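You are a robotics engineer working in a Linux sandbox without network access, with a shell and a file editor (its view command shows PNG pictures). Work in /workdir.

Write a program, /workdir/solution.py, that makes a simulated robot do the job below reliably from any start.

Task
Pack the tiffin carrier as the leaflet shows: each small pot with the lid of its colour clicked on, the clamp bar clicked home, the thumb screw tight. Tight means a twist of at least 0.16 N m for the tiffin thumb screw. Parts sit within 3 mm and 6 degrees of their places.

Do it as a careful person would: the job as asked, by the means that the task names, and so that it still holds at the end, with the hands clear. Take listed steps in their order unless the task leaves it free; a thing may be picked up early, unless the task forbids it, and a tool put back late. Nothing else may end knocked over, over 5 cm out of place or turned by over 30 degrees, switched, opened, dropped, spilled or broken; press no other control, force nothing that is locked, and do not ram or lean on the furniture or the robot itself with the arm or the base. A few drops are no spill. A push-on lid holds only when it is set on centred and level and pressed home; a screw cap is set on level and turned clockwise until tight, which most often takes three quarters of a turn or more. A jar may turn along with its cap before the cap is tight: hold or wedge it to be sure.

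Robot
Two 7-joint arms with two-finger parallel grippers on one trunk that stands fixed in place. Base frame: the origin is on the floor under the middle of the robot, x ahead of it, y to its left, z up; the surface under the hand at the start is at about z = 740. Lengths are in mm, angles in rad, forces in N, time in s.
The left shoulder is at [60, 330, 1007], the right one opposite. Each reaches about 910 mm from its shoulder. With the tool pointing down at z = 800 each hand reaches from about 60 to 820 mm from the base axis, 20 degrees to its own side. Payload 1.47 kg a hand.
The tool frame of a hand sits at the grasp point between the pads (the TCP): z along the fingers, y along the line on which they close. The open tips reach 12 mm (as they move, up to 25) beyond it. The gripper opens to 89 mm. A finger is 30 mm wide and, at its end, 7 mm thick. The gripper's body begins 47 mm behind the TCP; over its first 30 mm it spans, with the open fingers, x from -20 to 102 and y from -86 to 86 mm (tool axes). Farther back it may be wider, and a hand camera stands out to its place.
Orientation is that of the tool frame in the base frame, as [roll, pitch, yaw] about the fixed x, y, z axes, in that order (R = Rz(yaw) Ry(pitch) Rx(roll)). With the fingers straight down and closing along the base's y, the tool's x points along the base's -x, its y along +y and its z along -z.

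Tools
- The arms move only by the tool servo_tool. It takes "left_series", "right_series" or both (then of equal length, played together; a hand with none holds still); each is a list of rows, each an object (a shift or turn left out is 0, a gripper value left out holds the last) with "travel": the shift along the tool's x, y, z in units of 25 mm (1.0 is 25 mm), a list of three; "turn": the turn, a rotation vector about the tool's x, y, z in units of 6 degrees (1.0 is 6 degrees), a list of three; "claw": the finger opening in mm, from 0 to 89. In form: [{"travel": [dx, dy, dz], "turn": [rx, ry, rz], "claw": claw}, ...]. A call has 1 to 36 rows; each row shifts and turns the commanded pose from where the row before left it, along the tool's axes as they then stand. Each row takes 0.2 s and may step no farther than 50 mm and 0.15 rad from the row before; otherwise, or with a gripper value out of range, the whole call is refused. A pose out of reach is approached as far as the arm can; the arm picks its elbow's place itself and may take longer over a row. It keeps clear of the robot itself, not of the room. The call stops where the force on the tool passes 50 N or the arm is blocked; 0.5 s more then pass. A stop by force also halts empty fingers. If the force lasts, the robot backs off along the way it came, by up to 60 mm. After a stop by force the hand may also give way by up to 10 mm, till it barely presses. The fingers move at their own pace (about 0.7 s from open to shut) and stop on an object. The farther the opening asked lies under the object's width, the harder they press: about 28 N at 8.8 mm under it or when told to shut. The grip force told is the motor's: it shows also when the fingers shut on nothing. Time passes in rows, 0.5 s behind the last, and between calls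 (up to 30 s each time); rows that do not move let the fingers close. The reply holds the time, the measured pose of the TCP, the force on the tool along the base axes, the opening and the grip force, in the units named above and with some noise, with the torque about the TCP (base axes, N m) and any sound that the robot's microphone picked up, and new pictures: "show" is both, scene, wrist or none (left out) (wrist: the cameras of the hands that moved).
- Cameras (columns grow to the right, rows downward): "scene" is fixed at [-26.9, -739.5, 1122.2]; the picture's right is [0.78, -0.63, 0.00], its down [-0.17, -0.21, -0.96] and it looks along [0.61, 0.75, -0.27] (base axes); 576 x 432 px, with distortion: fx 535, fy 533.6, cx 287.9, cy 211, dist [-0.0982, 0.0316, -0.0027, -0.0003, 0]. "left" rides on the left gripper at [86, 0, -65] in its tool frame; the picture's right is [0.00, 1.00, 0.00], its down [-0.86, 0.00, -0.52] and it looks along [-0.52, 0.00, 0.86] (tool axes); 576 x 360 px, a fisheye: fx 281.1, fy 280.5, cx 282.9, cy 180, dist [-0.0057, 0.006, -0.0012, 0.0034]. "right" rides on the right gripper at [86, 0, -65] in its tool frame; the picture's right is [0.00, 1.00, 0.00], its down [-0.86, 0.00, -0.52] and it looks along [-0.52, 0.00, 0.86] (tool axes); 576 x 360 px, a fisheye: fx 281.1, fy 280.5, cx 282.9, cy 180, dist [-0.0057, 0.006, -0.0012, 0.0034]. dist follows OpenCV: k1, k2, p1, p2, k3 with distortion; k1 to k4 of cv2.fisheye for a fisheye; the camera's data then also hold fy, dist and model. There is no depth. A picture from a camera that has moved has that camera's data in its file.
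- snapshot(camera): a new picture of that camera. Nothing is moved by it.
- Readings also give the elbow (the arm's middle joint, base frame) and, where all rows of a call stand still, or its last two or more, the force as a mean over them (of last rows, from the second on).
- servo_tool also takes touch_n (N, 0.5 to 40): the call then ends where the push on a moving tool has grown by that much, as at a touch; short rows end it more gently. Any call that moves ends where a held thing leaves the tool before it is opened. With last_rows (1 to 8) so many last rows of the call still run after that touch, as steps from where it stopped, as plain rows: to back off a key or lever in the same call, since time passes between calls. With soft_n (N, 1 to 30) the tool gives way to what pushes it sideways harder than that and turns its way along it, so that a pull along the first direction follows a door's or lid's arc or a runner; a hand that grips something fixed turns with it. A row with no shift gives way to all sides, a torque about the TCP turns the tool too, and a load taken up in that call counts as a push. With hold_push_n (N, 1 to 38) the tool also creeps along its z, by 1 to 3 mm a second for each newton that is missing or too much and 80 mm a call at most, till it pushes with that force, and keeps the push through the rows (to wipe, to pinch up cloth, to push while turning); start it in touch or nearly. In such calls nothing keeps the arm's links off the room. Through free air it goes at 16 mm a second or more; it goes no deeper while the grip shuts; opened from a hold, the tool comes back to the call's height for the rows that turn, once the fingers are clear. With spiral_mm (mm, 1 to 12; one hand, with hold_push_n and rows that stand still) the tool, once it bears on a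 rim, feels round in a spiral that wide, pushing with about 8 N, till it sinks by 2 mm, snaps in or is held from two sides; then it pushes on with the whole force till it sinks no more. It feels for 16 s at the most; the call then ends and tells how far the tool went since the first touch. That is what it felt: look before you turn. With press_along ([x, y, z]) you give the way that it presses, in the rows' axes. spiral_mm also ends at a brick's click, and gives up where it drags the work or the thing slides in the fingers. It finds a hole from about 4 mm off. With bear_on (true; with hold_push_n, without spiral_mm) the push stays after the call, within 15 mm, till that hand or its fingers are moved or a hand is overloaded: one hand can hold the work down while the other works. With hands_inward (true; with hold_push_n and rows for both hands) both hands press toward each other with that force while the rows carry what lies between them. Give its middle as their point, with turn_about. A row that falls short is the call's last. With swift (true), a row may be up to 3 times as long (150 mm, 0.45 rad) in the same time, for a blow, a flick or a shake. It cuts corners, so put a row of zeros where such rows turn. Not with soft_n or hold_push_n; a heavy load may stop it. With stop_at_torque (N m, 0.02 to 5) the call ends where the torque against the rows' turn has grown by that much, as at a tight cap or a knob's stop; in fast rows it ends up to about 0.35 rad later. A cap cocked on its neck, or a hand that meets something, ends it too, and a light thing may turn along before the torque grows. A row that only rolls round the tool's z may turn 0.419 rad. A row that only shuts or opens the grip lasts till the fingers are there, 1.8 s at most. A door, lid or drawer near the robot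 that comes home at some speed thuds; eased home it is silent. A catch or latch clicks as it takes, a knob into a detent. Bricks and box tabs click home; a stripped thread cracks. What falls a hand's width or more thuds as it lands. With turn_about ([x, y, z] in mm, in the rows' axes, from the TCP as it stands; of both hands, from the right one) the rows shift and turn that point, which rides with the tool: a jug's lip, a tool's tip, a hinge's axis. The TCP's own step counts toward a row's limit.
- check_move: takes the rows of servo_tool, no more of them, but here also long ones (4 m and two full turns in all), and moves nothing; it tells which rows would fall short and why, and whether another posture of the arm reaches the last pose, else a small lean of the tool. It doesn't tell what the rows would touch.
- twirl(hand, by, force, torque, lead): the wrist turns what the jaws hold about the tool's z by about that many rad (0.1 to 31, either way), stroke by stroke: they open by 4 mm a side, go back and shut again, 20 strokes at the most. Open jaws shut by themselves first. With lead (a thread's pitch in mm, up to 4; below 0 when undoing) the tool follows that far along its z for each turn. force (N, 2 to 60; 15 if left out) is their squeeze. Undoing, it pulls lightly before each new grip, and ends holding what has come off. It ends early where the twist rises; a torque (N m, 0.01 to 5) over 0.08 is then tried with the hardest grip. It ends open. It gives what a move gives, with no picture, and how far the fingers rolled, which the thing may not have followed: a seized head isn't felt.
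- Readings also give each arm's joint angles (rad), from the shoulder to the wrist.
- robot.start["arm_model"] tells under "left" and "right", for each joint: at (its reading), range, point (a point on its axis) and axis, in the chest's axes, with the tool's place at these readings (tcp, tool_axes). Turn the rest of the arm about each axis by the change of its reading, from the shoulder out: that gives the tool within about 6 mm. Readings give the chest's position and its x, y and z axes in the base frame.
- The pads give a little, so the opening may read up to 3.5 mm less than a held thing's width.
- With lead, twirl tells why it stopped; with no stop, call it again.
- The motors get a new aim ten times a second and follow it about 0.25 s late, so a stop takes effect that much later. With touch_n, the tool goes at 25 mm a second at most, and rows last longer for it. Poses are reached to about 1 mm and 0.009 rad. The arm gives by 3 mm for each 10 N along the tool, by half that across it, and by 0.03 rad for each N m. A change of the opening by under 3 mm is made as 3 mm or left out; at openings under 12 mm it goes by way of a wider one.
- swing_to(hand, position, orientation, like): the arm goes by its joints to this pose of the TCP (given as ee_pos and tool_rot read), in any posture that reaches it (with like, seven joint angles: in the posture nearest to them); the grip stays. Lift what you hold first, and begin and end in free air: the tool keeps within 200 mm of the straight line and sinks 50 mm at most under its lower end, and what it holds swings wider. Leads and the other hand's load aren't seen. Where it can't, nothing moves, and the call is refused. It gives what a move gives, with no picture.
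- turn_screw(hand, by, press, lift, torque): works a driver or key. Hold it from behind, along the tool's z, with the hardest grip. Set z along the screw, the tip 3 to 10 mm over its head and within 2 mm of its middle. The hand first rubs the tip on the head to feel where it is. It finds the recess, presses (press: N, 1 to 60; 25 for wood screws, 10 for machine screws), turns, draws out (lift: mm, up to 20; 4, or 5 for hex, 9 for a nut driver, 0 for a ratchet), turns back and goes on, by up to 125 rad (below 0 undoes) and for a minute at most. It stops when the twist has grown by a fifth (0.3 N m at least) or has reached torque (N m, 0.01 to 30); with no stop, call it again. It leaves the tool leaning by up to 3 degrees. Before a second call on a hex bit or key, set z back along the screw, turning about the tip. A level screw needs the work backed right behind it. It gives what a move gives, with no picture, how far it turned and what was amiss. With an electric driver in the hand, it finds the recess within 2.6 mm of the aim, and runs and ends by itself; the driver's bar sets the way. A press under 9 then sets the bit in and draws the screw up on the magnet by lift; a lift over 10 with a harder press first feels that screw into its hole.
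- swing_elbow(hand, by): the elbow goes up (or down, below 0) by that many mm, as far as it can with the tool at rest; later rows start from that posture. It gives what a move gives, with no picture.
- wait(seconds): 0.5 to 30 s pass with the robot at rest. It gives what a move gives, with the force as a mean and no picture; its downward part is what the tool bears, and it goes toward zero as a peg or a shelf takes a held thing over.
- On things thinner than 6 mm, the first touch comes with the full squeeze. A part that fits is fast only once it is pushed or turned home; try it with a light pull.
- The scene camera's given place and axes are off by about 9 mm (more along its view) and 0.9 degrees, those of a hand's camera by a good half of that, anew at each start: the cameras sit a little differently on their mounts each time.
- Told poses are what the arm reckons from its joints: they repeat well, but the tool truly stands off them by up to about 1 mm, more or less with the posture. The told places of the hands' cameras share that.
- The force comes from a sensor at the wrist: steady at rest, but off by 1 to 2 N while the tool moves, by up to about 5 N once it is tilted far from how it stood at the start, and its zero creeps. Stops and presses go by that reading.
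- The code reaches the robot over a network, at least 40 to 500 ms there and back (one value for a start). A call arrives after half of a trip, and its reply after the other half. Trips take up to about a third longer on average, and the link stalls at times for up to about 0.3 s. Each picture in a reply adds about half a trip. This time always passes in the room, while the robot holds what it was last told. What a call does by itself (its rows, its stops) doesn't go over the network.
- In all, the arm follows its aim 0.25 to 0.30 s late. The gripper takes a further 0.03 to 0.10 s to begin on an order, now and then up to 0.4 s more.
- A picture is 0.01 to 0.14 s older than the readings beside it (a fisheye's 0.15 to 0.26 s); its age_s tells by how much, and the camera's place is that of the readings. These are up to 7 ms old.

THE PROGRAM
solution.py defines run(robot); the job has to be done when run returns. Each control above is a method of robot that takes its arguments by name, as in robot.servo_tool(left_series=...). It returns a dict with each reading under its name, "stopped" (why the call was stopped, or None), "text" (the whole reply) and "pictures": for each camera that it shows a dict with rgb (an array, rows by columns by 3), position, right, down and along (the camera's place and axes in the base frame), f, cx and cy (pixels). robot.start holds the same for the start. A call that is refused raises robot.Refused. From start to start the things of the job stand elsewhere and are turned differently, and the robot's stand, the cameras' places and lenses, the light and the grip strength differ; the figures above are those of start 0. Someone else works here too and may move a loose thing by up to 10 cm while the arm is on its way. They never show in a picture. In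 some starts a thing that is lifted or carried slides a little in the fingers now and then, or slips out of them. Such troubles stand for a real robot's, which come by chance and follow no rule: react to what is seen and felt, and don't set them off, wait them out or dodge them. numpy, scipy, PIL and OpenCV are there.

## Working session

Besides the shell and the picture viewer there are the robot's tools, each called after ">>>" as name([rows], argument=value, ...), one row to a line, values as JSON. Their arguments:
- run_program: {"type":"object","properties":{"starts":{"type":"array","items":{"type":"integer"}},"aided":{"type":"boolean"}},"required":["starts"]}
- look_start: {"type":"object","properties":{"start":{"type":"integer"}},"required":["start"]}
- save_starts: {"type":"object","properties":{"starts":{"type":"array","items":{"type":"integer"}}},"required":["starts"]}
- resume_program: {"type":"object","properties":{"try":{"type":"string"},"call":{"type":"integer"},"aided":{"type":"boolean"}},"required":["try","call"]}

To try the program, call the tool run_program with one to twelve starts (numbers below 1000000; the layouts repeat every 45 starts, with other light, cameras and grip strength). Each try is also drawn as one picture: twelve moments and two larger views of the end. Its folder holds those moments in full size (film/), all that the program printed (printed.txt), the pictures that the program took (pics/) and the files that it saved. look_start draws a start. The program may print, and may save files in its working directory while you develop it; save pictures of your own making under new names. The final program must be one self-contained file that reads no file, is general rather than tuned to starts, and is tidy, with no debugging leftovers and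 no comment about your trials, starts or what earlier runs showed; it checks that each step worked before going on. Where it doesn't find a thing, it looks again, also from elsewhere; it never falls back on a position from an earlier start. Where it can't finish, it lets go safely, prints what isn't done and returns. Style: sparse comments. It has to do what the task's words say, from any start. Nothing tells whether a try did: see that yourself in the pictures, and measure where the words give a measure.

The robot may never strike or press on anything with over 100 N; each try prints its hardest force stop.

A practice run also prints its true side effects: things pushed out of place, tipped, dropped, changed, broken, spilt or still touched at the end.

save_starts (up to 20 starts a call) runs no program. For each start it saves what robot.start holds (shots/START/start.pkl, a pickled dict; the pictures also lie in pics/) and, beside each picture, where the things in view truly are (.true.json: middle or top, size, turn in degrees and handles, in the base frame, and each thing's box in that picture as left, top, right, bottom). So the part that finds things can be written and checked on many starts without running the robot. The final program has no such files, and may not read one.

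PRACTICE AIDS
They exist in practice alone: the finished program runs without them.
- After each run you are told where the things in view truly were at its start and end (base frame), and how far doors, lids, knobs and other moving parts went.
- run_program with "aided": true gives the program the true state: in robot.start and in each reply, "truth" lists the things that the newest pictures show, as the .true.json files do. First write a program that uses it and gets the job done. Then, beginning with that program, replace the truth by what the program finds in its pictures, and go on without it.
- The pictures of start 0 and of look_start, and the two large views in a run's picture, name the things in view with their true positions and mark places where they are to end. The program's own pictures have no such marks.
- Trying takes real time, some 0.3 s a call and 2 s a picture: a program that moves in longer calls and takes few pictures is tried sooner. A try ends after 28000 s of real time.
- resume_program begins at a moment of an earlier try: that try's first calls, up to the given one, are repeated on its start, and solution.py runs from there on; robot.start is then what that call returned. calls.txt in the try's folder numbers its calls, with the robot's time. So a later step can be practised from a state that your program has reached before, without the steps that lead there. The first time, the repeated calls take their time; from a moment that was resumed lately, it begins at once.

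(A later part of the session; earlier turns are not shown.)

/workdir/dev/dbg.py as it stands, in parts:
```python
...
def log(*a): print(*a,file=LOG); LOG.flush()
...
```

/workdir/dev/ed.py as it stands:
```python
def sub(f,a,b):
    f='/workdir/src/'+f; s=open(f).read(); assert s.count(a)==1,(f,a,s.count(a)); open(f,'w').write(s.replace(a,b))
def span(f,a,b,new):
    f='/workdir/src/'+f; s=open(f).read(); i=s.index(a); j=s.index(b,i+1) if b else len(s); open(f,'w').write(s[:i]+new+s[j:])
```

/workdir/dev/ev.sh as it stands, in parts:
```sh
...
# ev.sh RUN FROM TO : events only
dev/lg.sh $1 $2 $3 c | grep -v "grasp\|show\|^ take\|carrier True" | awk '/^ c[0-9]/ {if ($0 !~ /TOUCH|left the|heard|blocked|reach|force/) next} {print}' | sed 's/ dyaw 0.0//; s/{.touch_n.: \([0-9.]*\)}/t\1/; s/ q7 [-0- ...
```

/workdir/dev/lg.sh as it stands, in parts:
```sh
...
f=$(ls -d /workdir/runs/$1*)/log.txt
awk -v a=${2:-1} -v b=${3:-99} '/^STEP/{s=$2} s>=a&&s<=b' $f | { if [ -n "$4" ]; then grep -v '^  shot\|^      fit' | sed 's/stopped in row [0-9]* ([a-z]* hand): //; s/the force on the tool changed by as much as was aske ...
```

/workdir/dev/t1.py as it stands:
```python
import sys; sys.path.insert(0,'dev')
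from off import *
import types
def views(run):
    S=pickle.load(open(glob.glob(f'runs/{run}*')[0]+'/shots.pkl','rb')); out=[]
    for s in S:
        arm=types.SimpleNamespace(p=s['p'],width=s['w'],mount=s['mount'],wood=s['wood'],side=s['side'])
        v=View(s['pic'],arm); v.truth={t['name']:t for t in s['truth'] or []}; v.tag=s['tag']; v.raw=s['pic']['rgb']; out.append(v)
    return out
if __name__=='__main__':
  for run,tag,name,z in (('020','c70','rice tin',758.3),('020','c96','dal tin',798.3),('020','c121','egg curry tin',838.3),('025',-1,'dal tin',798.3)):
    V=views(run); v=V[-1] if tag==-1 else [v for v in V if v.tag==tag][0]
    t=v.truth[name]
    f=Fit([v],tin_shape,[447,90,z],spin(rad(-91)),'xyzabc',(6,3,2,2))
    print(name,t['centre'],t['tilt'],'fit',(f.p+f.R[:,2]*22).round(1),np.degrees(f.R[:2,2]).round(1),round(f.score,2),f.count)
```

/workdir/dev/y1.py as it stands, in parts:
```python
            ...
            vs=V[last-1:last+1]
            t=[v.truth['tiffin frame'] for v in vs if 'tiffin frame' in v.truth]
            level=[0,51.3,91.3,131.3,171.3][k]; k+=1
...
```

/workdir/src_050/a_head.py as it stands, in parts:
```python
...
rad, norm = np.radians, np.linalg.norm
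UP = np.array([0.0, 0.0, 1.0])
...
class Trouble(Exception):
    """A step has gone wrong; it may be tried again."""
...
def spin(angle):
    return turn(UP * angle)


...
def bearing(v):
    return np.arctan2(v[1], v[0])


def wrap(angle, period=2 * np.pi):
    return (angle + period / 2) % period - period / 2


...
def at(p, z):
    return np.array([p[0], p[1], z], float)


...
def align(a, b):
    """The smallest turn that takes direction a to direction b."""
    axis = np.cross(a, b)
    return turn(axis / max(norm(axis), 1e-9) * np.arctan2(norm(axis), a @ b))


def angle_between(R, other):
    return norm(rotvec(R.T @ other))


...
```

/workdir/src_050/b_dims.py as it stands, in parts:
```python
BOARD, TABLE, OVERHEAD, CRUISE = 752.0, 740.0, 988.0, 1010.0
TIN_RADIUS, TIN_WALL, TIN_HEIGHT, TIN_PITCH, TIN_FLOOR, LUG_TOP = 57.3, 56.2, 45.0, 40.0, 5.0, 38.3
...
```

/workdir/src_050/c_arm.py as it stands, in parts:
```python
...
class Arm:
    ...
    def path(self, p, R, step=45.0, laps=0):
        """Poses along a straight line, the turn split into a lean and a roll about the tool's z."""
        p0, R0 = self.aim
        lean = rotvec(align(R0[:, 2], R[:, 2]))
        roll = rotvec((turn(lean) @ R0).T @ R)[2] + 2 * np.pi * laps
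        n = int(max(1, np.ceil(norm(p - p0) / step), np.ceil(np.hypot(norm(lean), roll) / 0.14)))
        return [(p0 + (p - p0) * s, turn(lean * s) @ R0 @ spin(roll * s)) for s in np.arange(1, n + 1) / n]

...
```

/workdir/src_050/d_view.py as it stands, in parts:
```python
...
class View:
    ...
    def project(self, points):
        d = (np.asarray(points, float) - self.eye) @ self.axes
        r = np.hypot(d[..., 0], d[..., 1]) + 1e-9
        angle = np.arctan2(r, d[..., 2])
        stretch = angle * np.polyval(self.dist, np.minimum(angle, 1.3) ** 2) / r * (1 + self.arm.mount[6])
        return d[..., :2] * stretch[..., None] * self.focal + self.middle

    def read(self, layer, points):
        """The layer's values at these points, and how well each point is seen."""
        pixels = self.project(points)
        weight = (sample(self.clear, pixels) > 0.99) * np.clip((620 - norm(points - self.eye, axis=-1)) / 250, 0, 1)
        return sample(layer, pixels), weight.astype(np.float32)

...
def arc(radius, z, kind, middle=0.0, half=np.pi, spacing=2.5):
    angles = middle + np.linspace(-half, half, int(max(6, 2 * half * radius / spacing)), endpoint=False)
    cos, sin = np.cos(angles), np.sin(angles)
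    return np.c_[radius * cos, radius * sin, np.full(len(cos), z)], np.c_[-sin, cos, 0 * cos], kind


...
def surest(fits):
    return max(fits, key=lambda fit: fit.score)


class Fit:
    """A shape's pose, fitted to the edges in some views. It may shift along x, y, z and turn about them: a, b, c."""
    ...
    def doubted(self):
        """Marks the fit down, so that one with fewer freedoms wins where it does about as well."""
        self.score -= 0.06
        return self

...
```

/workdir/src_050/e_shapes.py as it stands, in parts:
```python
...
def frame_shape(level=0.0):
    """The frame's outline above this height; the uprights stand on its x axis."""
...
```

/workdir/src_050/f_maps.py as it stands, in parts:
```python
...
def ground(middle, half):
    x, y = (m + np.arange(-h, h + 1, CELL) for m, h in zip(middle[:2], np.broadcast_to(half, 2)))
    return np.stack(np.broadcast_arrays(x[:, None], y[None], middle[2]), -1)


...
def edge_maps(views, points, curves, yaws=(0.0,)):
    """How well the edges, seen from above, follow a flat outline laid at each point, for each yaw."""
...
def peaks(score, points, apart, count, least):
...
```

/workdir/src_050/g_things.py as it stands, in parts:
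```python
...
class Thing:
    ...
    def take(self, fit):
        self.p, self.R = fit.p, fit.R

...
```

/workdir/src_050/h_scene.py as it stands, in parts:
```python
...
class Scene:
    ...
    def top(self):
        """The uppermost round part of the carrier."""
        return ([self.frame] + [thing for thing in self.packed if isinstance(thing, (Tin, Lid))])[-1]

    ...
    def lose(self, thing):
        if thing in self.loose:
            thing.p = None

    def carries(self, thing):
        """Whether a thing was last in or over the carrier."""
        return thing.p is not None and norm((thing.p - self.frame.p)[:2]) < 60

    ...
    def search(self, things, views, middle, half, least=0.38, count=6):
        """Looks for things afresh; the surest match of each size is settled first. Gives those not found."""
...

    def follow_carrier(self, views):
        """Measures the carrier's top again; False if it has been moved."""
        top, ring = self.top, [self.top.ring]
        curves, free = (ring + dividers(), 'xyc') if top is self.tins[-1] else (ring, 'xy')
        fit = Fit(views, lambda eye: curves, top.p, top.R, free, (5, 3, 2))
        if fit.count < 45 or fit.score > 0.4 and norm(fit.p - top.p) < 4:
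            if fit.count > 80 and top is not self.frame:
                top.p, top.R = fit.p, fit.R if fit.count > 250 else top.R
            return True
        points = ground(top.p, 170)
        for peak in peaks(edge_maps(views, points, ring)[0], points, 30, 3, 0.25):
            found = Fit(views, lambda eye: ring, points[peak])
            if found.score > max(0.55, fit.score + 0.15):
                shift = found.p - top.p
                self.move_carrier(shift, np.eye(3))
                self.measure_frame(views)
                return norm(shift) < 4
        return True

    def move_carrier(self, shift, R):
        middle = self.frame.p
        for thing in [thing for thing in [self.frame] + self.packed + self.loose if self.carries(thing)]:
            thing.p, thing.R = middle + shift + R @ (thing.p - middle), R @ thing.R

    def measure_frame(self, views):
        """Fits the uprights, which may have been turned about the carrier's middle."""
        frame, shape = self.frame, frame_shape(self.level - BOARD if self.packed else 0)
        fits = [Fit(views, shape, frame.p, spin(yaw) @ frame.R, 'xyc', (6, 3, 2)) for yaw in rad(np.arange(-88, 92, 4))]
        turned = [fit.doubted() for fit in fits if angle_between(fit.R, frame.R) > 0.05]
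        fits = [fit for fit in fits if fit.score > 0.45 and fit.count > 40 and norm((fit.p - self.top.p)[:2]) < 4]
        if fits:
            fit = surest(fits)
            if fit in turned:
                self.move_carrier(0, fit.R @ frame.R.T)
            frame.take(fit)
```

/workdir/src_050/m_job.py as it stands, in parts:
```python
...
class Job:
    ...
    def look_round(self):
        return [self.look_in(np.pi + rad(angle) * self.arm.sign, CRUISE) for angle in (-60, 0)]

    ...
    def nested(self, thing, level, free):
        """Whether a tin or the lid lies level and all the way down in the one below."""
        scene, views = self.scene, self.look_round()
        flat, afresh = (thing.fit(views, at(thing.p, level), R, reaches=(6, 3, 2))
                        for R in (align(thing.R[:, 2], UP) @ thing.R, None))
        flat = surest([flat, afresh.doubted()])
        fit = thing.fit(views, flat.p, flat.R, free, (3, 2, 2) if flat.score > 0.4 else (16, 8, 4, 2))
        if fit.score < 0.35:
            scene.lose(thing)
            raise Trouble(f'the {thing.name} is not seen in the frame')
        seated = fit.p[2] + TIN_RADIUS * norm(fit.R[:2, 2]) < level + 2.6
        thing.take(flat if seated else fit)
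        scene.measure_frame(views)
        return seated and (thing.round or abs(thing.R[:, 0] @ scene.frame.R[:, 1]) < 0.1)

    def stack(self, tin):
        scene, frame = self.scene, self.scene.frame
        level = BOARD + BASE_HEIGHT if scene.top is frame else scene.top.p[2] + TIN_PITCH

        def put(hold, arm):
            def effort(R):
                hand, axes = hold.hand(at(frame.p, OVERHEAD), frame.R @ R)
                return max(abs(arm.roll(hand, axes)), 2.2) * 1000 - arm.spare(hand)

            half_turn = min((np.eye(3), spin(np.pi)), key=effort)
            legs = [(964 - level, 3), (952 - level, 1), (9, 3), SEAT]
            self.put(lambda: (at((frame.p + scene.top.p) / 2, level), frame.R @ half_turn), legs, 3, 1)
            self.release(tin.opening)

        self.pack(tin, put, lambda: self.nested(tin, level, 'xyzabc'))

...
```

View /workdir/runs/050_start98/film.png

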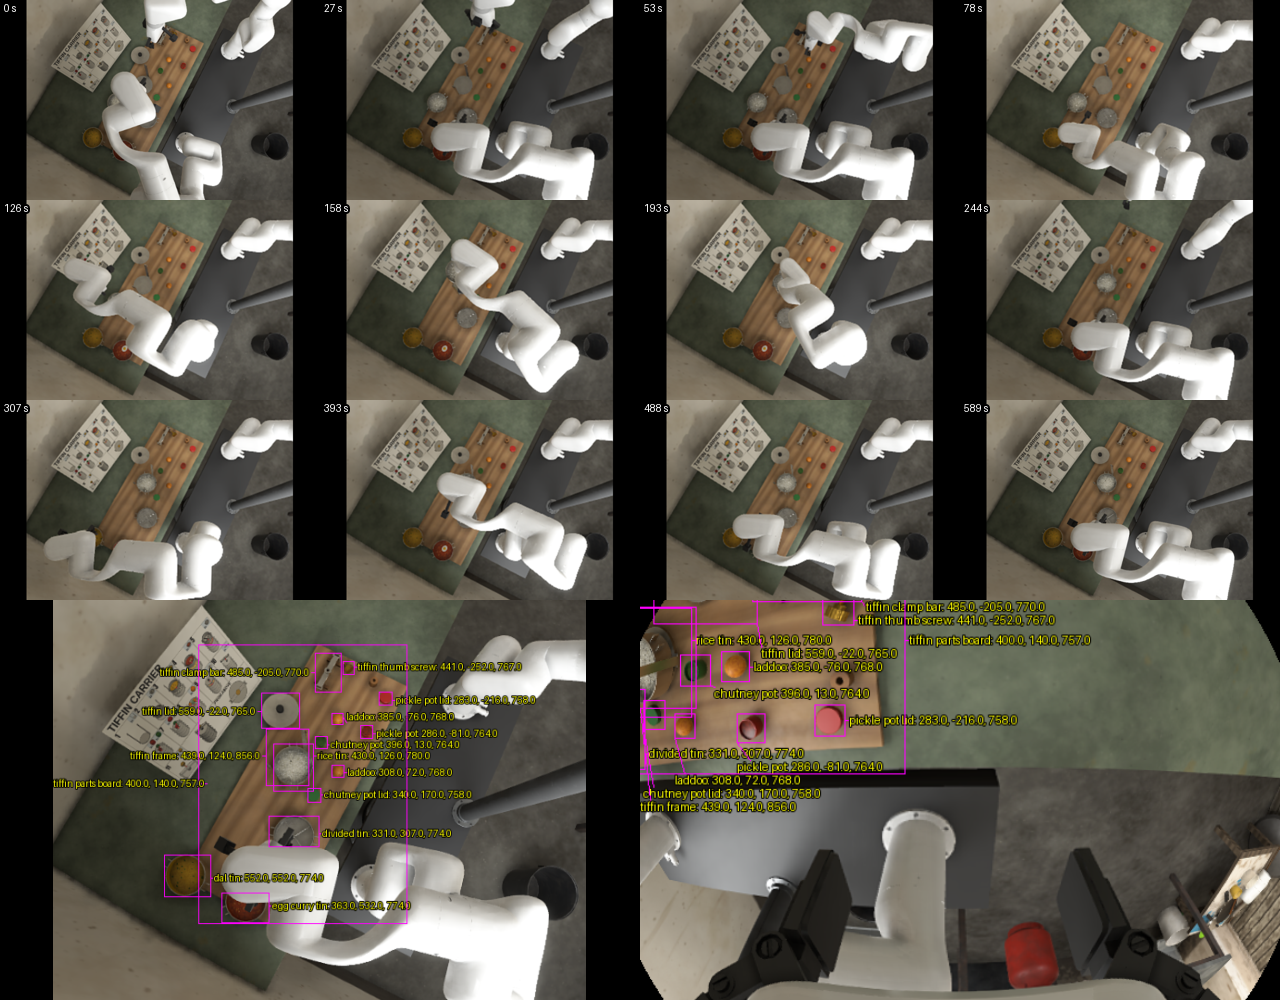

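```bash
cd /workdir && sed -n 116,178p runs/050_start98/log.txt | grep -v "  shot" | sed 's/stopped in row \([0-9]*\) (left hand): the force.*/STOP \1/; s/ E[-0-9,]* / /; s/ q7 [-0-9.]*//' | cut -c1-200
```

```text
     grasp rice tin [579.5 289.  805.6] yaw 69 lean 0 True 5.7 room 20.2
  c54 l servo n3 {'touch_n': 8} p [579.4 288.7 829.6] yaw 69 lean 0 F [-0.5 -0.2 -0.1] T0.00 w 19.6 0.1  
  c55 l servo n9 {'touch_n': 5} p [579.5 288.7 805.3] yaw 69 lean 0 F [ 0.  -0.3  0.1] T0.01 w 19.6 0.0  
  c56 l servo n1  p [579.4 288.6 805.4] yaw 69 lean 0 F [-0.2 -0.5  0.3] T0.06 w 5.6 27.3  
  c57 l servo n4  p [578.9 288.1 830.2] yaw 69 lean 0 F [-0.1 -0.6 -3.3] T0.00 w 5.6 27.7  
  c58 l servo n8  p [ 578.   287.7 1041.9] yaw 69 lean 0 F [ 0.2  0.4 -3.4] T0.00 w 5.6 27.2  
  c59 l servo n26  p [ 392.5  140.3 1041.9] yaw -90 lean 0 F [-0.2  0.  -2.9] T-0.01 w 5.6 27.4  
  c60 l servo n1 {'show': 'wrist'} p [ 392.8  140.2 1041.8] yaw -91 lean 0 F [ 0.1 -0.1 -3. ] T-0.01 w 5.6 27.1  
      fit zabc 8 sc 0.42 n 122 dp [-2.5  3.1  2.2] dr [-5.2 -3.6  7.7]
      fit zabc 22 sc 0.43 n 128 dp [ 2.2 -0.1 13. ] dr [ 0.5  3.4 12.9]
      fit zabc 5 sc 0.20 n 119 dp [ 0.  -0.  -2.9] dr [-0.2 -1.1  1. ]
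    hold rice tin [ 2.3 56.2 66.3] ax [-3.6  0. ] [448.8 141.7 975.3] err [ 0.9  1.4 -1.3] dyaw -15.4 tilt 3/4
    carrier True frame [449.9 140.3 752. ] err [-0.1  0.3  0. ] dyaw -0.1 tilt 0/0
  c61 l servo n6 {'touch_n': 4.5} p [ 394.5  129.  1030.6] yaw -77 lean 4 F [ 0.5 -0.4 -2.6] T-0.01 w 5.6 27.1  
  c62 l servo n13 {'touch_n': 3.5} p [ 394.4  129.8 1018.8] yaw -77 lean 4 F [ 0.4 -0.6 -2.8] T0.00 w 5.6 27.5  
  c63 l servo n36 {'touch_n': 4.5} p [394.1 130.7 990.1] yaw -77 lean 4 F [-0.3  0.8 -3. ] T0.07 w 5.6 27.4 STOP 12
    lower False want [449.9 140.3 758.3] got [449.7 141.2 924.1]
  c64 l servo n3  p [ 394.9  130.3 1055.7] yaw -77 lean 4 F [ 0.   0.  -3.3] T-0.02 w 5.6 27.3  
  c65 l servo n1  p [ 395.4  128.7 1055.3] yaw -77 lean 3 F [ 0.  -0.4 -3.3] T-0.01 w 5.6 27.4  
  c66 l servo n1 {'show': 'wrist'} p [ 395.2  128.8 1055.7] yaw -77 lean 3 F [-0.3 -0.3 -3.2] T0.00 w 5.6 27.7  
      fit zabc 8 sc 0.52 n 127 dp [-4.1  0.4 -0.7] dr [-0.4 -4.8  1.5]
      fit zabc 22 sc 0.53 n 127 dp [-4.1  0.4 -0.7] dr [-0.4 -4.8  1.5]
      fit zabc 5 sc 0.43 n 130 dp [ 0.  -0.   0.8] dr [-0.2 -0.5  0.1]
    hold rice tin [ 2.3 56.2 67.1] ax [-3.  -0.2] [450.2 139.4 988.4] err [ 0.2  2.6 -3.1] dyaw -16.3 tilt 0/7
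    carrier True frame [449.9 140.3 752. ] err [-1.1  1.3  0. ] dyaw 1.9 tilt 0/0
  c67 l servo n9 {'touch_n': 4.5} p [ 395.1  128.4 1030.8] yaw -77 lean 3 F [ 0.2 -0.6 -3.3] T0.00 w 5.6 27.3  
  c68 l servo n12 {'touch_n': 3.5} p [ 394.7  128.6 1019. ] yaw -77 lean 3 F [ 0.  -1.  -3.1] T0.00 w 5.6 27.5  
  c69 l servo n36 {'touch_n': 4.5} p [ 394.8  128.8 1011.8] yaw -77 lean 3 F [-0.2 -0.4 -3.4] T-0.01 w 5.6 27.1 STOP 5
    lower False want [449.9 140.3 758.3] got [449.5 140.  944.4]
  c70 l servo n2  p [ 394.9  129.3 1056.6] yaw -77 lean 3 F [ 0.5  0.  -2.8] T-0.01 w 5.6 27.5  
  c71 l servo n1  p [ 395.   129.  1056.6] yaw -77 lean 3 F [ 0.1 -0.1 -2.9] T0.00 w 5.6 26.9  
  c72 l servo n1 {'show': 'wrist'} p [ 395.   129.  1056.6] yaw -77 lean 3 F [ 0.1  0.  -3. ] T-0.01 w 5.6 27.4  
      fit zabc 8 sc 0.50 n 129 dp [-5.3  1.1 -2.4] dr [-1.2 -6.   1. ]
      fit zabc 22 sc 0.51 n 129 dp [-5.3  1.1 -2.4] dr [-1.2 -6.   0.8]
      fit zabc 5 sc 0.35 n 123 dp [-0.   0.  -0.9] dr [-1.1 -0.4 -0.4]
    hold rice tin [-2.9 57.3 64.7] ax [ 3.  -1.4] [452.  135.4 991.9] err [ 1.1  0.6 -1.7] dyaw -17.2 tilt 6/8
    carrier True frame [449.9 140.3 752. ] err [-1.1  1.3  0. ] dyaw 1.9 tilt 0/0
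  c73 l servo n9 {'touch_n': 4.5} p [ 395.4  125.6 1030.7] yaw -76 lean 3 F [ 0.1 -0.4 -2.9] T0.00 w 5.6 28.0  
  c74 l servo n13 {'touch_n': 3.5} p [ 395.8  124.7 1019.1] yaw -76 lean 3 F [-0.3 -0.5 -3.1] T0.00 w 5.6 27.2  
  c75 l servo n36 {'touch_n': 4.5} p [396.9 123.  910.1] yaw -76 lean 3 F [-0.3 -0.7 -3.2] T0.00 w 5.6 27.5  
  c76 l servo n26 {'touch_n': 4.5} p [397.3 124.3 833.2] yaw -76 lean 3 F [-0.2 -0.5 -3. ] T0.00 w 5.6 28.0  
  c77 l servo n23 {'touch_n': 3} p [396.9 124.9 822.5] yaw -77 lean 3 F [ 0.4 -1.  -1.8] T0.00 w 5.6 27.4 STOP 19
    lower True want [449.9 139.  758.3] got [451.1 138.3 756.4]
  c78 l servo n1  p [397.  124.9 822.6] yaw -76 lean 3 F [ 0.  -0.7 -0.1] T0.01 w 16.0 0.0  
  c79 l servo n16  p [ 396.6  125.4 1010.1] yaw -76 lean 3 F [ 0.1 -0.6 -0.4] T0.00 w 16.0 0.0  
  c80 l servo n21  p [ 429.1  174.6 1009.7] yaw 120 lean 0 F [ 0.1 -0.7 -0.3] T0.01 w 69.9 0.0  
  c81 l servo n1 {'show': 'wrist'} p [ 429.2  174.6 1009.8] yaw 120 lean 0 F [ 0.  -0.6  0.1] T0.00 w 69.9 0.0  
  c82 l servo n8  p [ 409.9  140.3 1010.1] yaw -180 lean 0 F [-0.2 -0.3 -0.2] T0.01 w 69.9 0.1  
  c83 l servo n1 {'show': 'wrist'} p [ 409.9  140.4 1010. ] yaw -180 lean 0 F [-0.4 -0.2 -0.1] T0.01 w 69.9 0.0  
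    take rice tin [449.9 137.9 758.3] err [-0.1 -0.1  0.8] dyaw -0.3 tilt 0/0 sc 0.82 n 384
    nested False (array([449.2, 137.6, 756.4]), array([0.7, 0.4]), np.float32(0.9)) [449.9 137.9 758.3] err [-0.1 -0.1  0.8] dyaw -0.3 tilt 0/0
  c84 l servo n13  p [ 396.7  124.9 1009.9] yaw -77 lean 3 F [-0.5 -0.2 -0.1] T0.00 w 15.6 0.1  
  c85 l servo n33 {'touch_n': 8} p [396.9 123.6 847.8] yaw -77 lean 3 F [ 0.  -0.4 -0.1] T0.01 w 15.6 0.1  
  c86 l servo n9 {'touch_n': 5} p [396.4 124.7 822.1] yaw -77 lean 3 F [ 0.1 -0.2  0. ] T0.00 w 15.6 0.0  
  c87 l servo n1  p [396.4 124.6 822.1] yaw -77 lean 3 F [-0.2 -0.9 -0.3] T-0.06 w 5.6 27.7  
  c88 l servo n7  p [396.4 125.  847.4] yaw -77 lean 3 F [ 0.7  0.  -3.1] T0.05 w 6.0 27.6  
  c89 l servo n7  p [ 395.   125.1 1032.8] yaw -77 lean 3 F [ 0.1 -0.5 -0.4] T0.00 w 0.0 22.7 stopped in row 7 (left hand): the held thing left the tool; the commanded pose is now the  
  !! TROUBLE 89 stopped in row 7 (left hand): the held thing left the tool; the commanded pose is now the measured o
```

```bash
cd /workdir && cat > dev/sl.py <<'E'
import glob,re,sys
n=0
for run in sorted(glob.glob('runs/*')):
    try: L=open(run+'/log.txt').read().split('\n')
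    except: continue
    if run<'runs/030': continue
    step='';prev=''
    for l in L:
        if l.startswith('STEP'): step=l[5:28]
        m=re.match(r'  c(\d+) (\w) servo n(\d+) (\{.*?\})? ?p \[(.*?)\].* w ([\d.]+) ([\d.]+)',l)
        if m:
            if 'left the tool' in l:
                print(run[5:],step.ljust(24),'n',m.group(3),re.search(r'row (\d+)',l).group(1),'from',prev,'to',' '.join('%.0f'%float(x) for x in m.group(5).split()),'w',m.group(6),'touch' if m.group(4) else '')
            prev=' '.join('%.0f'%float(x) for x in m.group(5).split())
    n+=any(l.startswith('DONE 4') for l in L)
print(n,'runs got past the tins')
E
python3 dev/sl.py; echo; grep -h "hold .* tin " runs/0[345]*/log.txt | python3 -c "
import sys,re
rows=[]
for l in sys.stdin:
    m=re.search(r'\[(.*?)\] ax \[(.*?)\].*err \[(.*?)\] dyaw (\S+) tilt (\d+)/(\d+)',l)
    if m: rows.append(([float(x) for x in m.group(1).split()],[float(x) for x in m.group(3).split()],float(m.group(4)),int(m.group(5)),int(m.group(6))))
print(len(rows))
for r in rows:
    if r[0][2]>57.5 or abs(r[2])>2.5 or r[4]>2: print(r)
"
```

```text
031_start4 12 the clamp bar clicke  n 7 4 from 586 -256 815 to 586 -255 911 w 0.0 
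032_start15 3 the egg curry tin in   n 4 4 from 296 366 806 to 296 366 831 w 0.0 
032_start15 3 the egg curry tin in   n 15 1 from 296 366 831 to 296 366 840 w 0.0 
032_start4 1 the rice tin in the f  n 7 7 from 598 297 830 to 597 297 1014 w 0.0 
034_start11 10 the second laddoo in  n 25 6 from 311 183 804 to 311 183 801 w 30.4 touch
034_start12 9 the first laddoo in i  n 1 1 from 448 4 922 to 448 4 923 w 31.6 
034_start13 10 the second laddoo in  n 1 1 from 448 72 920 to 448 72 921 w 31.2 
034_start9 4 the divided tin in th  n 4 4 from 337 242 806 to 338 242 831 w 0.0 
036_start17 11 the second laddoo in  n 11 5 from 347 -180 1009 to 388 -57 1010 w 30.8 
036_start18 10 the first laddoo in   n 15 5 from 296 -387 1009 to 358 -270 1008 w 29.9 
039_start49 1 the rice tin in the f  n 7 1 from 598 298 832 to 598 298 835 w 0.0 
039_start60 2 the dal tin in the fr  n 7 5 from 560 374 831 to 559 375 949 w 0.0 
039_start61 11 the second laddoo in  n 4 1 from 239 17 789 to 239 17 795 w 31.4 
043_start48 3 the egg curry tin in   n 4 4 from 264 440 806 to 265 439 831 w 0.0 
043_start55 11 the second laddoo in  n 7 2 from 498 73 922 to 497 74 928 w 31.3 
045_start56 11 the second laddoo in  n 4 3 from 358 128 794 to 358 128 812 w 30.4 
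049_start22 10 the first laddoo in   n 7 7 from 552 155 922 to 552 155 946 w 30.4 
049_start65 11 the second laddoo in  n 1 1 from 440 104 793 to 439 104 793 w 31.2 
049_start65 11 the second laddoo in  n 8 4 from 381 126 815 to 381 126 899 w 30.0 
049_start69 1 the rice tin in the f  n 4 4 from 581 275 805 to 581 275 830 w 0.0 
050_start100 1 the rice tin in the f  n 8 5 from 591 216 831 to 592 216 949 w 0.0 
050_start100 2 the dal tin in the fr  n 15 12 from 560 458 1042 to 474 149 1043 w 0.0 
050_start100 10 the first laddoo in   n 8 8 from 435 -266 814 to 435 -266 998 w 30.4 
050_start100 10 the first laddoo in   n 4 4 from 378 -90 1028 to 379 -90 880 w 30.0 
050_start100 10 the first laddoo in   n 4 1 from 416 -82 789 to 416 -81 794 w 31.6 
050_start101 11 the second laddoo in  n 1 1 from 358 127 794 to 358 127 794 w 31.9 
050_start105 3 the egg curry tin in   n 8 8 from 295 366 831 to 294 365 1021 w 0.0 
050_start90 13 the lid on            n 4 4 from 634 -124 789 to 634 -124 814 w 0.0 
050_start98 1 the rice tin in the f  n 7 7 from 396 125 847 to 395 125 1033 w 0.0 
55 runs got past the tins

284
([0.9, -56.5, 59.9], [1.0, -0.9, -0.8], -1.0, 2, 1)
([0.8, -55.7, 59.4], [0.3, -1.6, 0.3], -1.2, 0, 1)
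([-0.3, -56.0, 60.0], [1.0, -1.1, -0.8], -0.1, 1, 1)
([-0.1, -57.4, 58.7], [1.1, 1.2, -1.6], 0.2, 2, 0)
([0.4, -55.5, 65.2], [0.2, -0.2, -1.2], 0.3, 1, 2)
([0.5, 56.7, 59.3], [1.1, 0.8, -1.1], 1.1, 1, 2)
([-0.0, 57.0, 59.4], [0.5, -0.2, -1.0], 0.7, 1, 0)
([0.6, 55.7, 66.6], [1.4, -1.4, -1.9], 0.1, 1, 3)
([0.6, 55.7, 67.1], [1.6, -1.5, -2.4], -0.3, 0, 3)
([0.6, 55.7, 66.5], [0.8, -0.2, -2.1], 1.0, 0, 3)
([0.6, 55.7, 66.3], [1.7, -0.5, -1.7], 0.6, 0, 3)
([0.6, 55.7, 66.5], [1.6, -0.7, -1.7], 0.2, 0, 3)
([0.6, 55.7, 65.9], [0.4, 0.5, -1.7], 1.4, 1, 3)
([0.6, 55.7, 66.0], [1.4, -0.1, -2.1], 1.2, 0, 3)
([-2.8, 55.9, 65.0], [0.6, -0.7, -1.3], 0.2, 4, 5)
([-6.5, 57.5, 64.4], [1.2, -0.8, -2.9], 0.5, 5, 6)
([-7.5, 59.4, 64.0], [1.7, -1.5, -3.6], 0.1, 3, 3)
([-7.5, 59.4, 62.9], [1.7, -0.5, -2.8], 1.3, 1, 6)
([-10.1, 59.3, 62.1], [1.8, -0.8, -2.9], 0.4, 3, 5)
([1.0, 56.9, 56.3], [0.9, 0.6, -1.8], 0.4, 0, 4)
([-1.8, 56.4, 54.9], [0.5, -0.2, 0.1], -0.2, 4, 5)
([-1.8, 56.4, 54.8], [-0.4, 0.2, -0.4], 0.9, 1, 3)
([-4.4, 56.0, 53.5], [0.1, -0.3, -0.1], -0.1, 4, 4)
([1.4, 55.6, 66.8], [1.8, 0.1, -1.7], 1.1, 2, 4)
([-0.2, 55.6, 62.2], [-0.3, -0.1, -1.2], -0.0, 1, 2)
([-0.2, -56.5, 59.6], [1.1, 0.4, -1.9], -0.2, 0, 1)
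([4.5, -57.0, 56.1], [0.1, 1.1, -0.3], 0.3, 8, 10)
([0.6, 56.7, 59.7], [0.7, -0.2, -0.9], -1.3, 1, 1)
([-0.2, -56.5, 55.1], [0.6, 1.4, -1.0], 3.2, 1, 0)
([-0.3, 56.1, 54.5], [0.1, 0.2, 0.2], -2.6, 1, 0)
([-0.0, -56.3, 58.0], [-0.0, 0.3, -0.5], -0.7, 0, 1)
([-0.2, 56.4, 62.2], [1.2, -0.7, -1.6], 0.0, 1, 1)
([-0.5, -55.9, 63.0], [1.1, 0.3, -1.6], 0.3, 1, 2)
([0.1, -56.1, 54.7], [-0.0, 1.5, -0.7], 20.3, 1, 1)
([-0.3, 55.1, 68.7], [1.2, -1.3, -2.7], -0.2, 2, 4)
([-0.2, 54.0, 70.1], [0.5, -1.9, -2.9], -0.4, 1, 4)
([-0.2, 54.0, 70.2], [1.5, -1.7, -2.4], -0.1, 1, 3)
([-0.3, 54.0, 71.2], [1.2, -0.9, -3.5], 0.2, 0, 3)
([-0.2, 54.0, 71.0], [1.0, -0.6, -2.8], 0.1, 0, 2)
([-0.3, 54.0, 71.8], [2.1, -1.1, -3.5], 0.2, 0, 3)
([0.0, 57.8, 59.2], [0.6, -0.8, -1.7], 0.7, 2, 1)
([2.0, 57.8, 60.9], [1.4, 0.7, -1.6], 1.3, 1, 2)
([2.0, 57.8, 60.1], [0.5, 0.5, -1.5], 0.4, 1, 2)
([-0.8, 55.6, 61.0], [0.1, -0.1, -1.0], 0.3, 1, 3)
([2.3, 56.2, 66.3], [0.9, 1.4, -1.3], -15.4, 3, 4)
([2.3, 56.2, 67.1], [0.2, 2.6, -3.1], -16.3, 0, 7)
([-2.9, 57.3, 64.7], [1.1, 0.6, -1.7], -17.2, 6, 8)
```

```bash
cd /workdir && cat > dev/fl.py <<'E'
import sys; sys.path.insert(0,'dev')
from t1 import *
V=views('050_start93'); ims=[]
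L=open('runs/050_start93/log.txt').read().split('\n')
for name,st in (('rice tin',1),('dal tin',2),('egg curry tin',3)):
    i=[k for k,l in enumerate(L) if l.startswith(f'STEP {st} ')][0]
    sh=[int(l.split()[1]) for l in L[i:] if l.startswith('  shot')][:3]
    t=V[sh[0]].truth[name]; p=at(t['centre'],BOARD)
    for k in sh[1:]:
        v=V[k]; im=cv2.resize(v.raw[...,::-1],None,fx=2,fy=2,interpolation=cv2.INTER_CUBIC)
        for z,c in ((45,(0,255,0)),(30,(0,0,255)),(20,(255,0,0)),(10,(255,255,0))):
            uv=v.project(p+arc(54,z,'step',spacing=12)[0])
            for q in uv: cv2.circle(im,tuple(((q+.5)*2-.5).round().astype(int).tolist()),1,c,-1)
        c=(v.project(p+UP*35)*2).astype(int); im=np.pad(im,((300,300),(300,300),(0,0))); c+=300
        ims.append(im[c[1]-230:c[1]+230,c[0]-230:c[0]+230])
cv2.imwrite('dev/a.png',np.vstack([np.hstack(ims[0::2]),np.hstack(ims[1::2])]))
E
timeout 200 python3 dev/fl.py
```

```text
(no output)
```

View /workdir/dev/a.png

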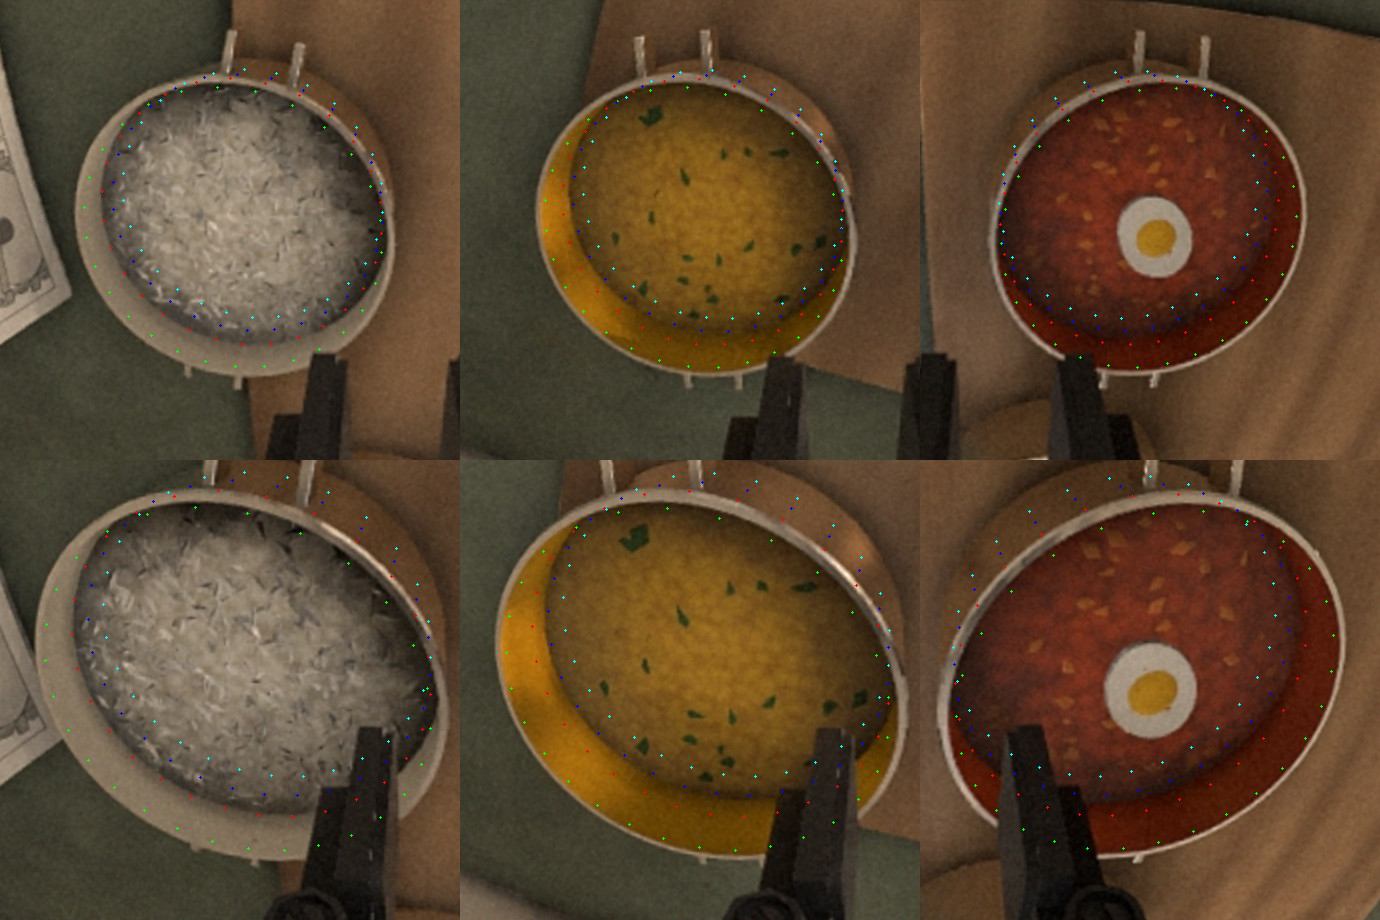

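```bash
cd /workdir && python3 - <<'E'
import sys; sys.path.insert(0,'dev')
from ed import *
span('h_scene.py',"    def measure_frame(self, views):",None,'''    def measure_frame(self, views, spread=0):
        """Fits the uprights, which may have been turned about the carrier's middle and shifted by the spread."""
        frame, shape = self.frame, frame_shape(self.level - BOARD if self.packed else 0)
        fits = [Fit(views, shape, p, spin(yaw) @ frame.R, 'xyc', (6, 3, 2))
                for p in ground(frame.p, spread)[::4, ::4].reshape(-1, 3) for yaw in rad(np.arange(-88, 92, 4))]
        moved = [fit.doubted() for fit in fits if angle_between(fit.R, frame.R) > 0.05 or norm(fit.p - frame.p) > 5]
        fits = [fit for fit in fits
                if fit.score > 0.45 and fit.count > 40 and norm((fit.p - self.top.p)[:2]) < 4 + 1.5 * spread]
        if fits:
            fit = surest(fits)
            if fit in moved:
                self.move_carrier((fit.p - frame.p) * bool(spread), fit.R @ frame.R.T)
            frame.take(fit)
''')
E
cat > dev/kf.py <<'E'
import sys,re; sys.path.insert(0,'dev')
from t1 import *
V=views('050_start98'); vs=[v for v in V if v.tag in('c91','c93')]
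print({k:(t['centre'],t['yaw']) for k,t in vs[1].truth.items() if k in('rice tin','tiffin frame')})
s=Scene(); s.frame.p=np.array([449.9,140.3,752]); s.frame.R=spin(rad(-90))
t=time.time(); s.measure_frame(vs,32); print(s.frame.p,np.degrees(bearing(s.frame.R[:,0])),time.time()-t)
T=s.tins[0]; points=ground(np.array([449.9,140.3,758.3]),130); m=edge_maps(vs,points,[T.ring])[0]
for pk in peaks(m,points,30,3,0.25):
    f=T.fit(vs,points[pk],None,reaches=(6,3,2)); print(points[pk],m[pk],f.p,np.degrees(bearing(f.R[:,0])),f.score)
E
timeout 400 python3 dev/kf.py
```

```text
{'rice tin': ([430.0, 126.0, 780.0], -61.0), 'tiffin frame': ([439.0, 124.0, 856.0], -106.0)}
[438.25 124.03 752.  ] -105.93762136030763 57.101051330566406
[431.9 126.3 758.3] 0.6124233 [429.56 126.28 758.3 ] 118.94141455206093 0.96875
[367.9 270.3 758.3] 0.25162563 [367.32 267.75 758.3 ] 177.38450576466434 0.101611726
```

```bash
cd /workdir && python3 - <<'E'
import sys; sys.path.insert(0,'dev')
from ed import *
sub('h_scene.py',"self.move_carrier((fit.p - frame.p) * bool(spread), fit.R @ frame.R.T)","self.move_carrier(fit.p - frame.p, fit.R @ frame.R.T)")
sub('h_scene.py',"    def follow_carrier(self, views):",'''    def find_in_frame(self, thing, views, level, free):
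        """Fits of a tin or the lid at about this level: as if it lay flat, and as it may lie."""
        points, offers = ground(at(thing.p, level), 130), []
        rims = peaks(edge_maps(views, points, [thing.ring])[0], points, 30, 2, 0.3)
        for p in [at(thing.p, level)] + [points[peak] for peak in rims]:
            flat, afresh = (thing.fit(views, p, R, reaches=(6, 3, 2))
                            for R in (align(thing.R[:, 2], UP) @ thing.R, None))
            flat = surest([flat, afresh.doubted()])
            fit = thing.fit(views, flat.p, flat.R, free, (3, 2, 2) if flat.score > 0.4 else (16, 8, 4, 2))
            if fit.score > 0.35 and fit.p[2] > level - 8 and self.carries(fit):
                offers.append((flat, fit))
        if not offers:
            self.lose(thing)
            raise Trouble(f'the {thing.name} is not seen in the frame')
        return max(offers, key=lambda offer: offer[1].score)

    def follow_carrier(self, views):''')
span('m_job.py',"        scene, views = self.scene, self.look_round()\n        flat, afresh","    def stack(self, tin):",'''        scene, frame, views = self.scene, self.scene.frame, self.look_round()
        flat, fit = scene.find_in_frame(thing, views, level, free)
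        low = fit.p[2] + TIN_RADIUS * norm(fit.R[:2, 2]) < level + 2.6
        scene.measure_frame(views, 0 if low and norm((flat.p - frame.p)[:2]) < 5 else 32)
        thing.take(flat if low else fit)
        return low and norm((flat.p - frame.p)[:2]) < 5 and (thing.round or abs(flat.R[:, 0] @ frame.R[:, 1]) < 0.1)

''')
E
cat > dev/hs.py <<'E'
import sys,re; sys.path.insert(0,'dev')
from t1 import *
rows=[]
for run in sorted(glob.glob('runs/04[3-9]*')+glob.glob('runs/05*')):
    try: L=open(run+'/log.txt').read().split('\n')
    except: continue
    want=[]
    for l in L:
        if l.startswith('  shot'): k=int(l.split()[1])
        m=re.match(r'    hold (.* tin) \[(.*?)\]',l)
        if m:
            hp=np.array([float(x) for x in m.group(2).split()])
            if hp[2]>57.5 and not any(w[1]==m.group(1) for w in want): want.append((k,m.group(1),hp))
    if not want: continue
    V=views(run[5:])
    for k,name,hp in want:
        v=V[k]; t=v.truth.get(name)
        if not t: continue
        R=align(UP,-v.R[:,2])@spin(rad(t['yaw'])); p=v.p+v.R@[0,np.sign(hp[1])*56.2,53.6]
        pivot=(v.p+v.R[:,2]*17-p)@R[:,2]; out=[]
        for free in ('zabc','zab'):
            f=surest(Fit([v],tin_shape,p,R,free,r,v.R,pivot) for r in ((8,4,2.5,2),(22,12,6,3,2)))
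            out.append('%s sc %.2f err %s yaw %.1f tilt %.1f'%(free,f.score,(f.p+f.R[:,2]*22.5-t['centre']).round(1),np.degrees(wrap(bearing(f.R[:,0])-rad(t['yaw']),np.pi)),np.degrees(norm(f.R[:2,2]))))
        print(run[5:],name[:4],hp[2],t['tilt'],*out,sep=' | ')
E
timeout 500 python3 dev/hs.py
```

```text
043_start45 | divi | 59.4 | 0 | zabc sc 0.57 err [ 0.5 -0.2 -1.1] yaw 0.7 tilt 1.5 | zab sc 0.60 err [ 0.4 -0.4 -1.1] yaw 0.0 tilt 1.3
043_start51 | egg  | 66.6 | 3 | zabc sc 0.77 err [ 1.4 -1.3 -1.9] yaw 0.1 tilt 1.2 | zab sc 0.78 err [ 1.3 -1.4 -1.9] yaw -0.0 tilt 1.1
044_start51 | egg  | 66.8 | 4 | zabc sc 0.69 err [ 1.9  0.2 -1.7] yaw 1.1 tilt 2.5 | zab sc 0.55 err [ 1.5 -0.3 -1.2] yaw -0.0 tilt 2.3
045_start51 | rice | 62.2 | 2 | zabc sc 0.86 err [-0.3 -0.2 -1.1] yaw -0.0 tilt 0.8 | zab sc 0.84 err [-0.3 -0.2 -1.1] yaw -0.0 tilt 0.8
045_start51 | dal  | 59.6 | 1 | zabc sc 0.63 err [ 1.1  0.3 -1.8] yaw -0.2 tilt 0.1 | zab sc 0.63 err [ 1.   0.3 -1.8] yaw -0.0 tilt 0.3
045_start56 | egg  | 59.7 | 1 | zabc sc 0.68 err [ 0.7 -0.2 -1. ] yaw -8.5 tilt 1.0 | zab sc 0.72 err [ 0.5 -0.5 -0.9] yaw 0.0 tilt 0.5
047_start20 | egg  | 58.0 | 1 | zabc sc 0.61 err [ 0.2  0.8 -0.9] yaw 3.5 tilt 0.4 | zab sc 0.54 err [ 0.2  0.8 -0.9] yaw -0.0 tilt 0.6
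049_start65 | dal  | 62.2 | 1 | zabc sc 0.70 err [ 1.2 -0.7 -1.6] yaw 0.1 tilt 0.7 | zab sc 0.69 err [ 1.2 -0.7 -1.6] yaw 0.0 tilt 0.7
049_start65 | egg  | 63.0 | 2 | zabc sc 0.73 err [ 1.1  0.2 -1.5] yaw 0.3 tilt 1.2 | zab sc 0.72 err [ 1.1  0.2 -1.6] yaw -0.0 tilt 0.8
049_start69 | rice | 68.7 | 4 | zabc sc 0.67 err [ 1.2 -1.3 -2.7] yaw -0.1 tilt 1.6 | zab sc 0.66 err [ 1.2 -1.2 -2.7] yaw -0.0 tilt 1.5
050_start90 | divi | 59.2 | 1 | zabc sc 0.68 err [ 0.5 -0.8 -1.6] yaw 0.4 tilt 2.1 | zab sc 0.67 err [ 0.4 -1.  -1.7] yaw -0.0 tilt 1.9
050_start97 | egg  | 61.0 | 3 | zabc sc 0.78 err [ 0.8  0.3 -1.7] yaw 0.8 tilt 0.5 | zab sc 0.66 err [ 0.6  0.  -1.4] yaw 0.0 tilt 1.8
050_start98 | rice | 66.3 | 4 | zabc sc 0.58 err [ 0.8  1.4 -1.3] yaw 2.4 tilt 3.2 | zab sc 0.41 err [ 0.1  0.3 -0.3] yaw -0.0 tilt 3.7
```

```bash
cd /workdir && cat > dev/fl2.py <<'E'
import sys; sys.path.insert(0,'dev')
from t1 import *
for run in ('050_start93','050_start101','049_start70'):
  V=views(run); L=open(f'runs/{run}/log.txt').read().split('\n')
  for name,st in (('rice tin',1),('dal tin',2),('egg curry tin',3)):
    i=[k for k,l in enumerate(L) if l.startswith(f'STEP {st} ')][0]
    sh=[int(l.split()[1]) for l in L[i:] if l.startswith('  shot')][:3]
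    vs=[V[k] for k in sh]; p=Fit(vs,tin_rim,at(V[sh[0]].truth[name]['centre'],BOARD)).p; out=[]
    for r in (53.5,54.5,55.5):
        sh_=lambda eye:[arc(r,0,'step',bearing(eye)+np.pi,1.3,1.5)]
        f=surest(Fit(vs[1:],sh_,p+UP*z,None,'z',(4,2,2)) for z in (18,22,26,30)); out.append('r%.1f z %.1f sc %.2f'%(r,f.p[2]-BOARD,f.score))
    print(run,name[:4],*out,sep=' | ')
E
timeout 300 python3 dev/fl2.py
```

```text
050_start93 | rice | r53.5 z 29.8 sc 0.68 | r54.5 z 28.9 sc 0.86 | r55.5 z 27.8 sc 0.98
050_start93 | dal  | r53.5 z 23.0 sc 0.67 | r54.5 z 22.0 sc 0.81 | r55.5 z 20.8 sc 0.87
050_start93 | egg  | r53.5 z 25.0 sc 0.55 | r54.5 z 24.0 sc 0.65 | r55.5 z 22.9 sc 0.73
050_start101 | rice | r53.5 z 30.6 sc 0.47 | r54.5 z 29.6 sc 0.48 | r55.5 z 28.3 sc 0.57
050_start101 | dal  | r53.5 z 22.9 sc 0.43 | r54.5 z 21.8 sc 0.49 | r55.5 z 20.7 sc 0.54
050_start101 | egg  | r53.5 z 26.2 sc 0.37 | r54.5 z 25.0 sc 0.39 | r55.5 z 23.7 sc 0.37
049_start70 | rice | r53.5 z 29.4 sc 0.59 | r54.5 z 28.3 sc 0.74 | r55.5 z 27.3 sc 0.82
049_start70 | dal  | r53.5 z 22.5 sc 0.46 | r54.5 z 21.4 sc 0.57 | r55.5 z 20.3 sc 0.60
049_start70 | egg  | r53.5 z 25.5 sc 0.58 | r54.5 z 24.2 sc 0.68 | r55.5 z 23.0 sc 0.74
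```

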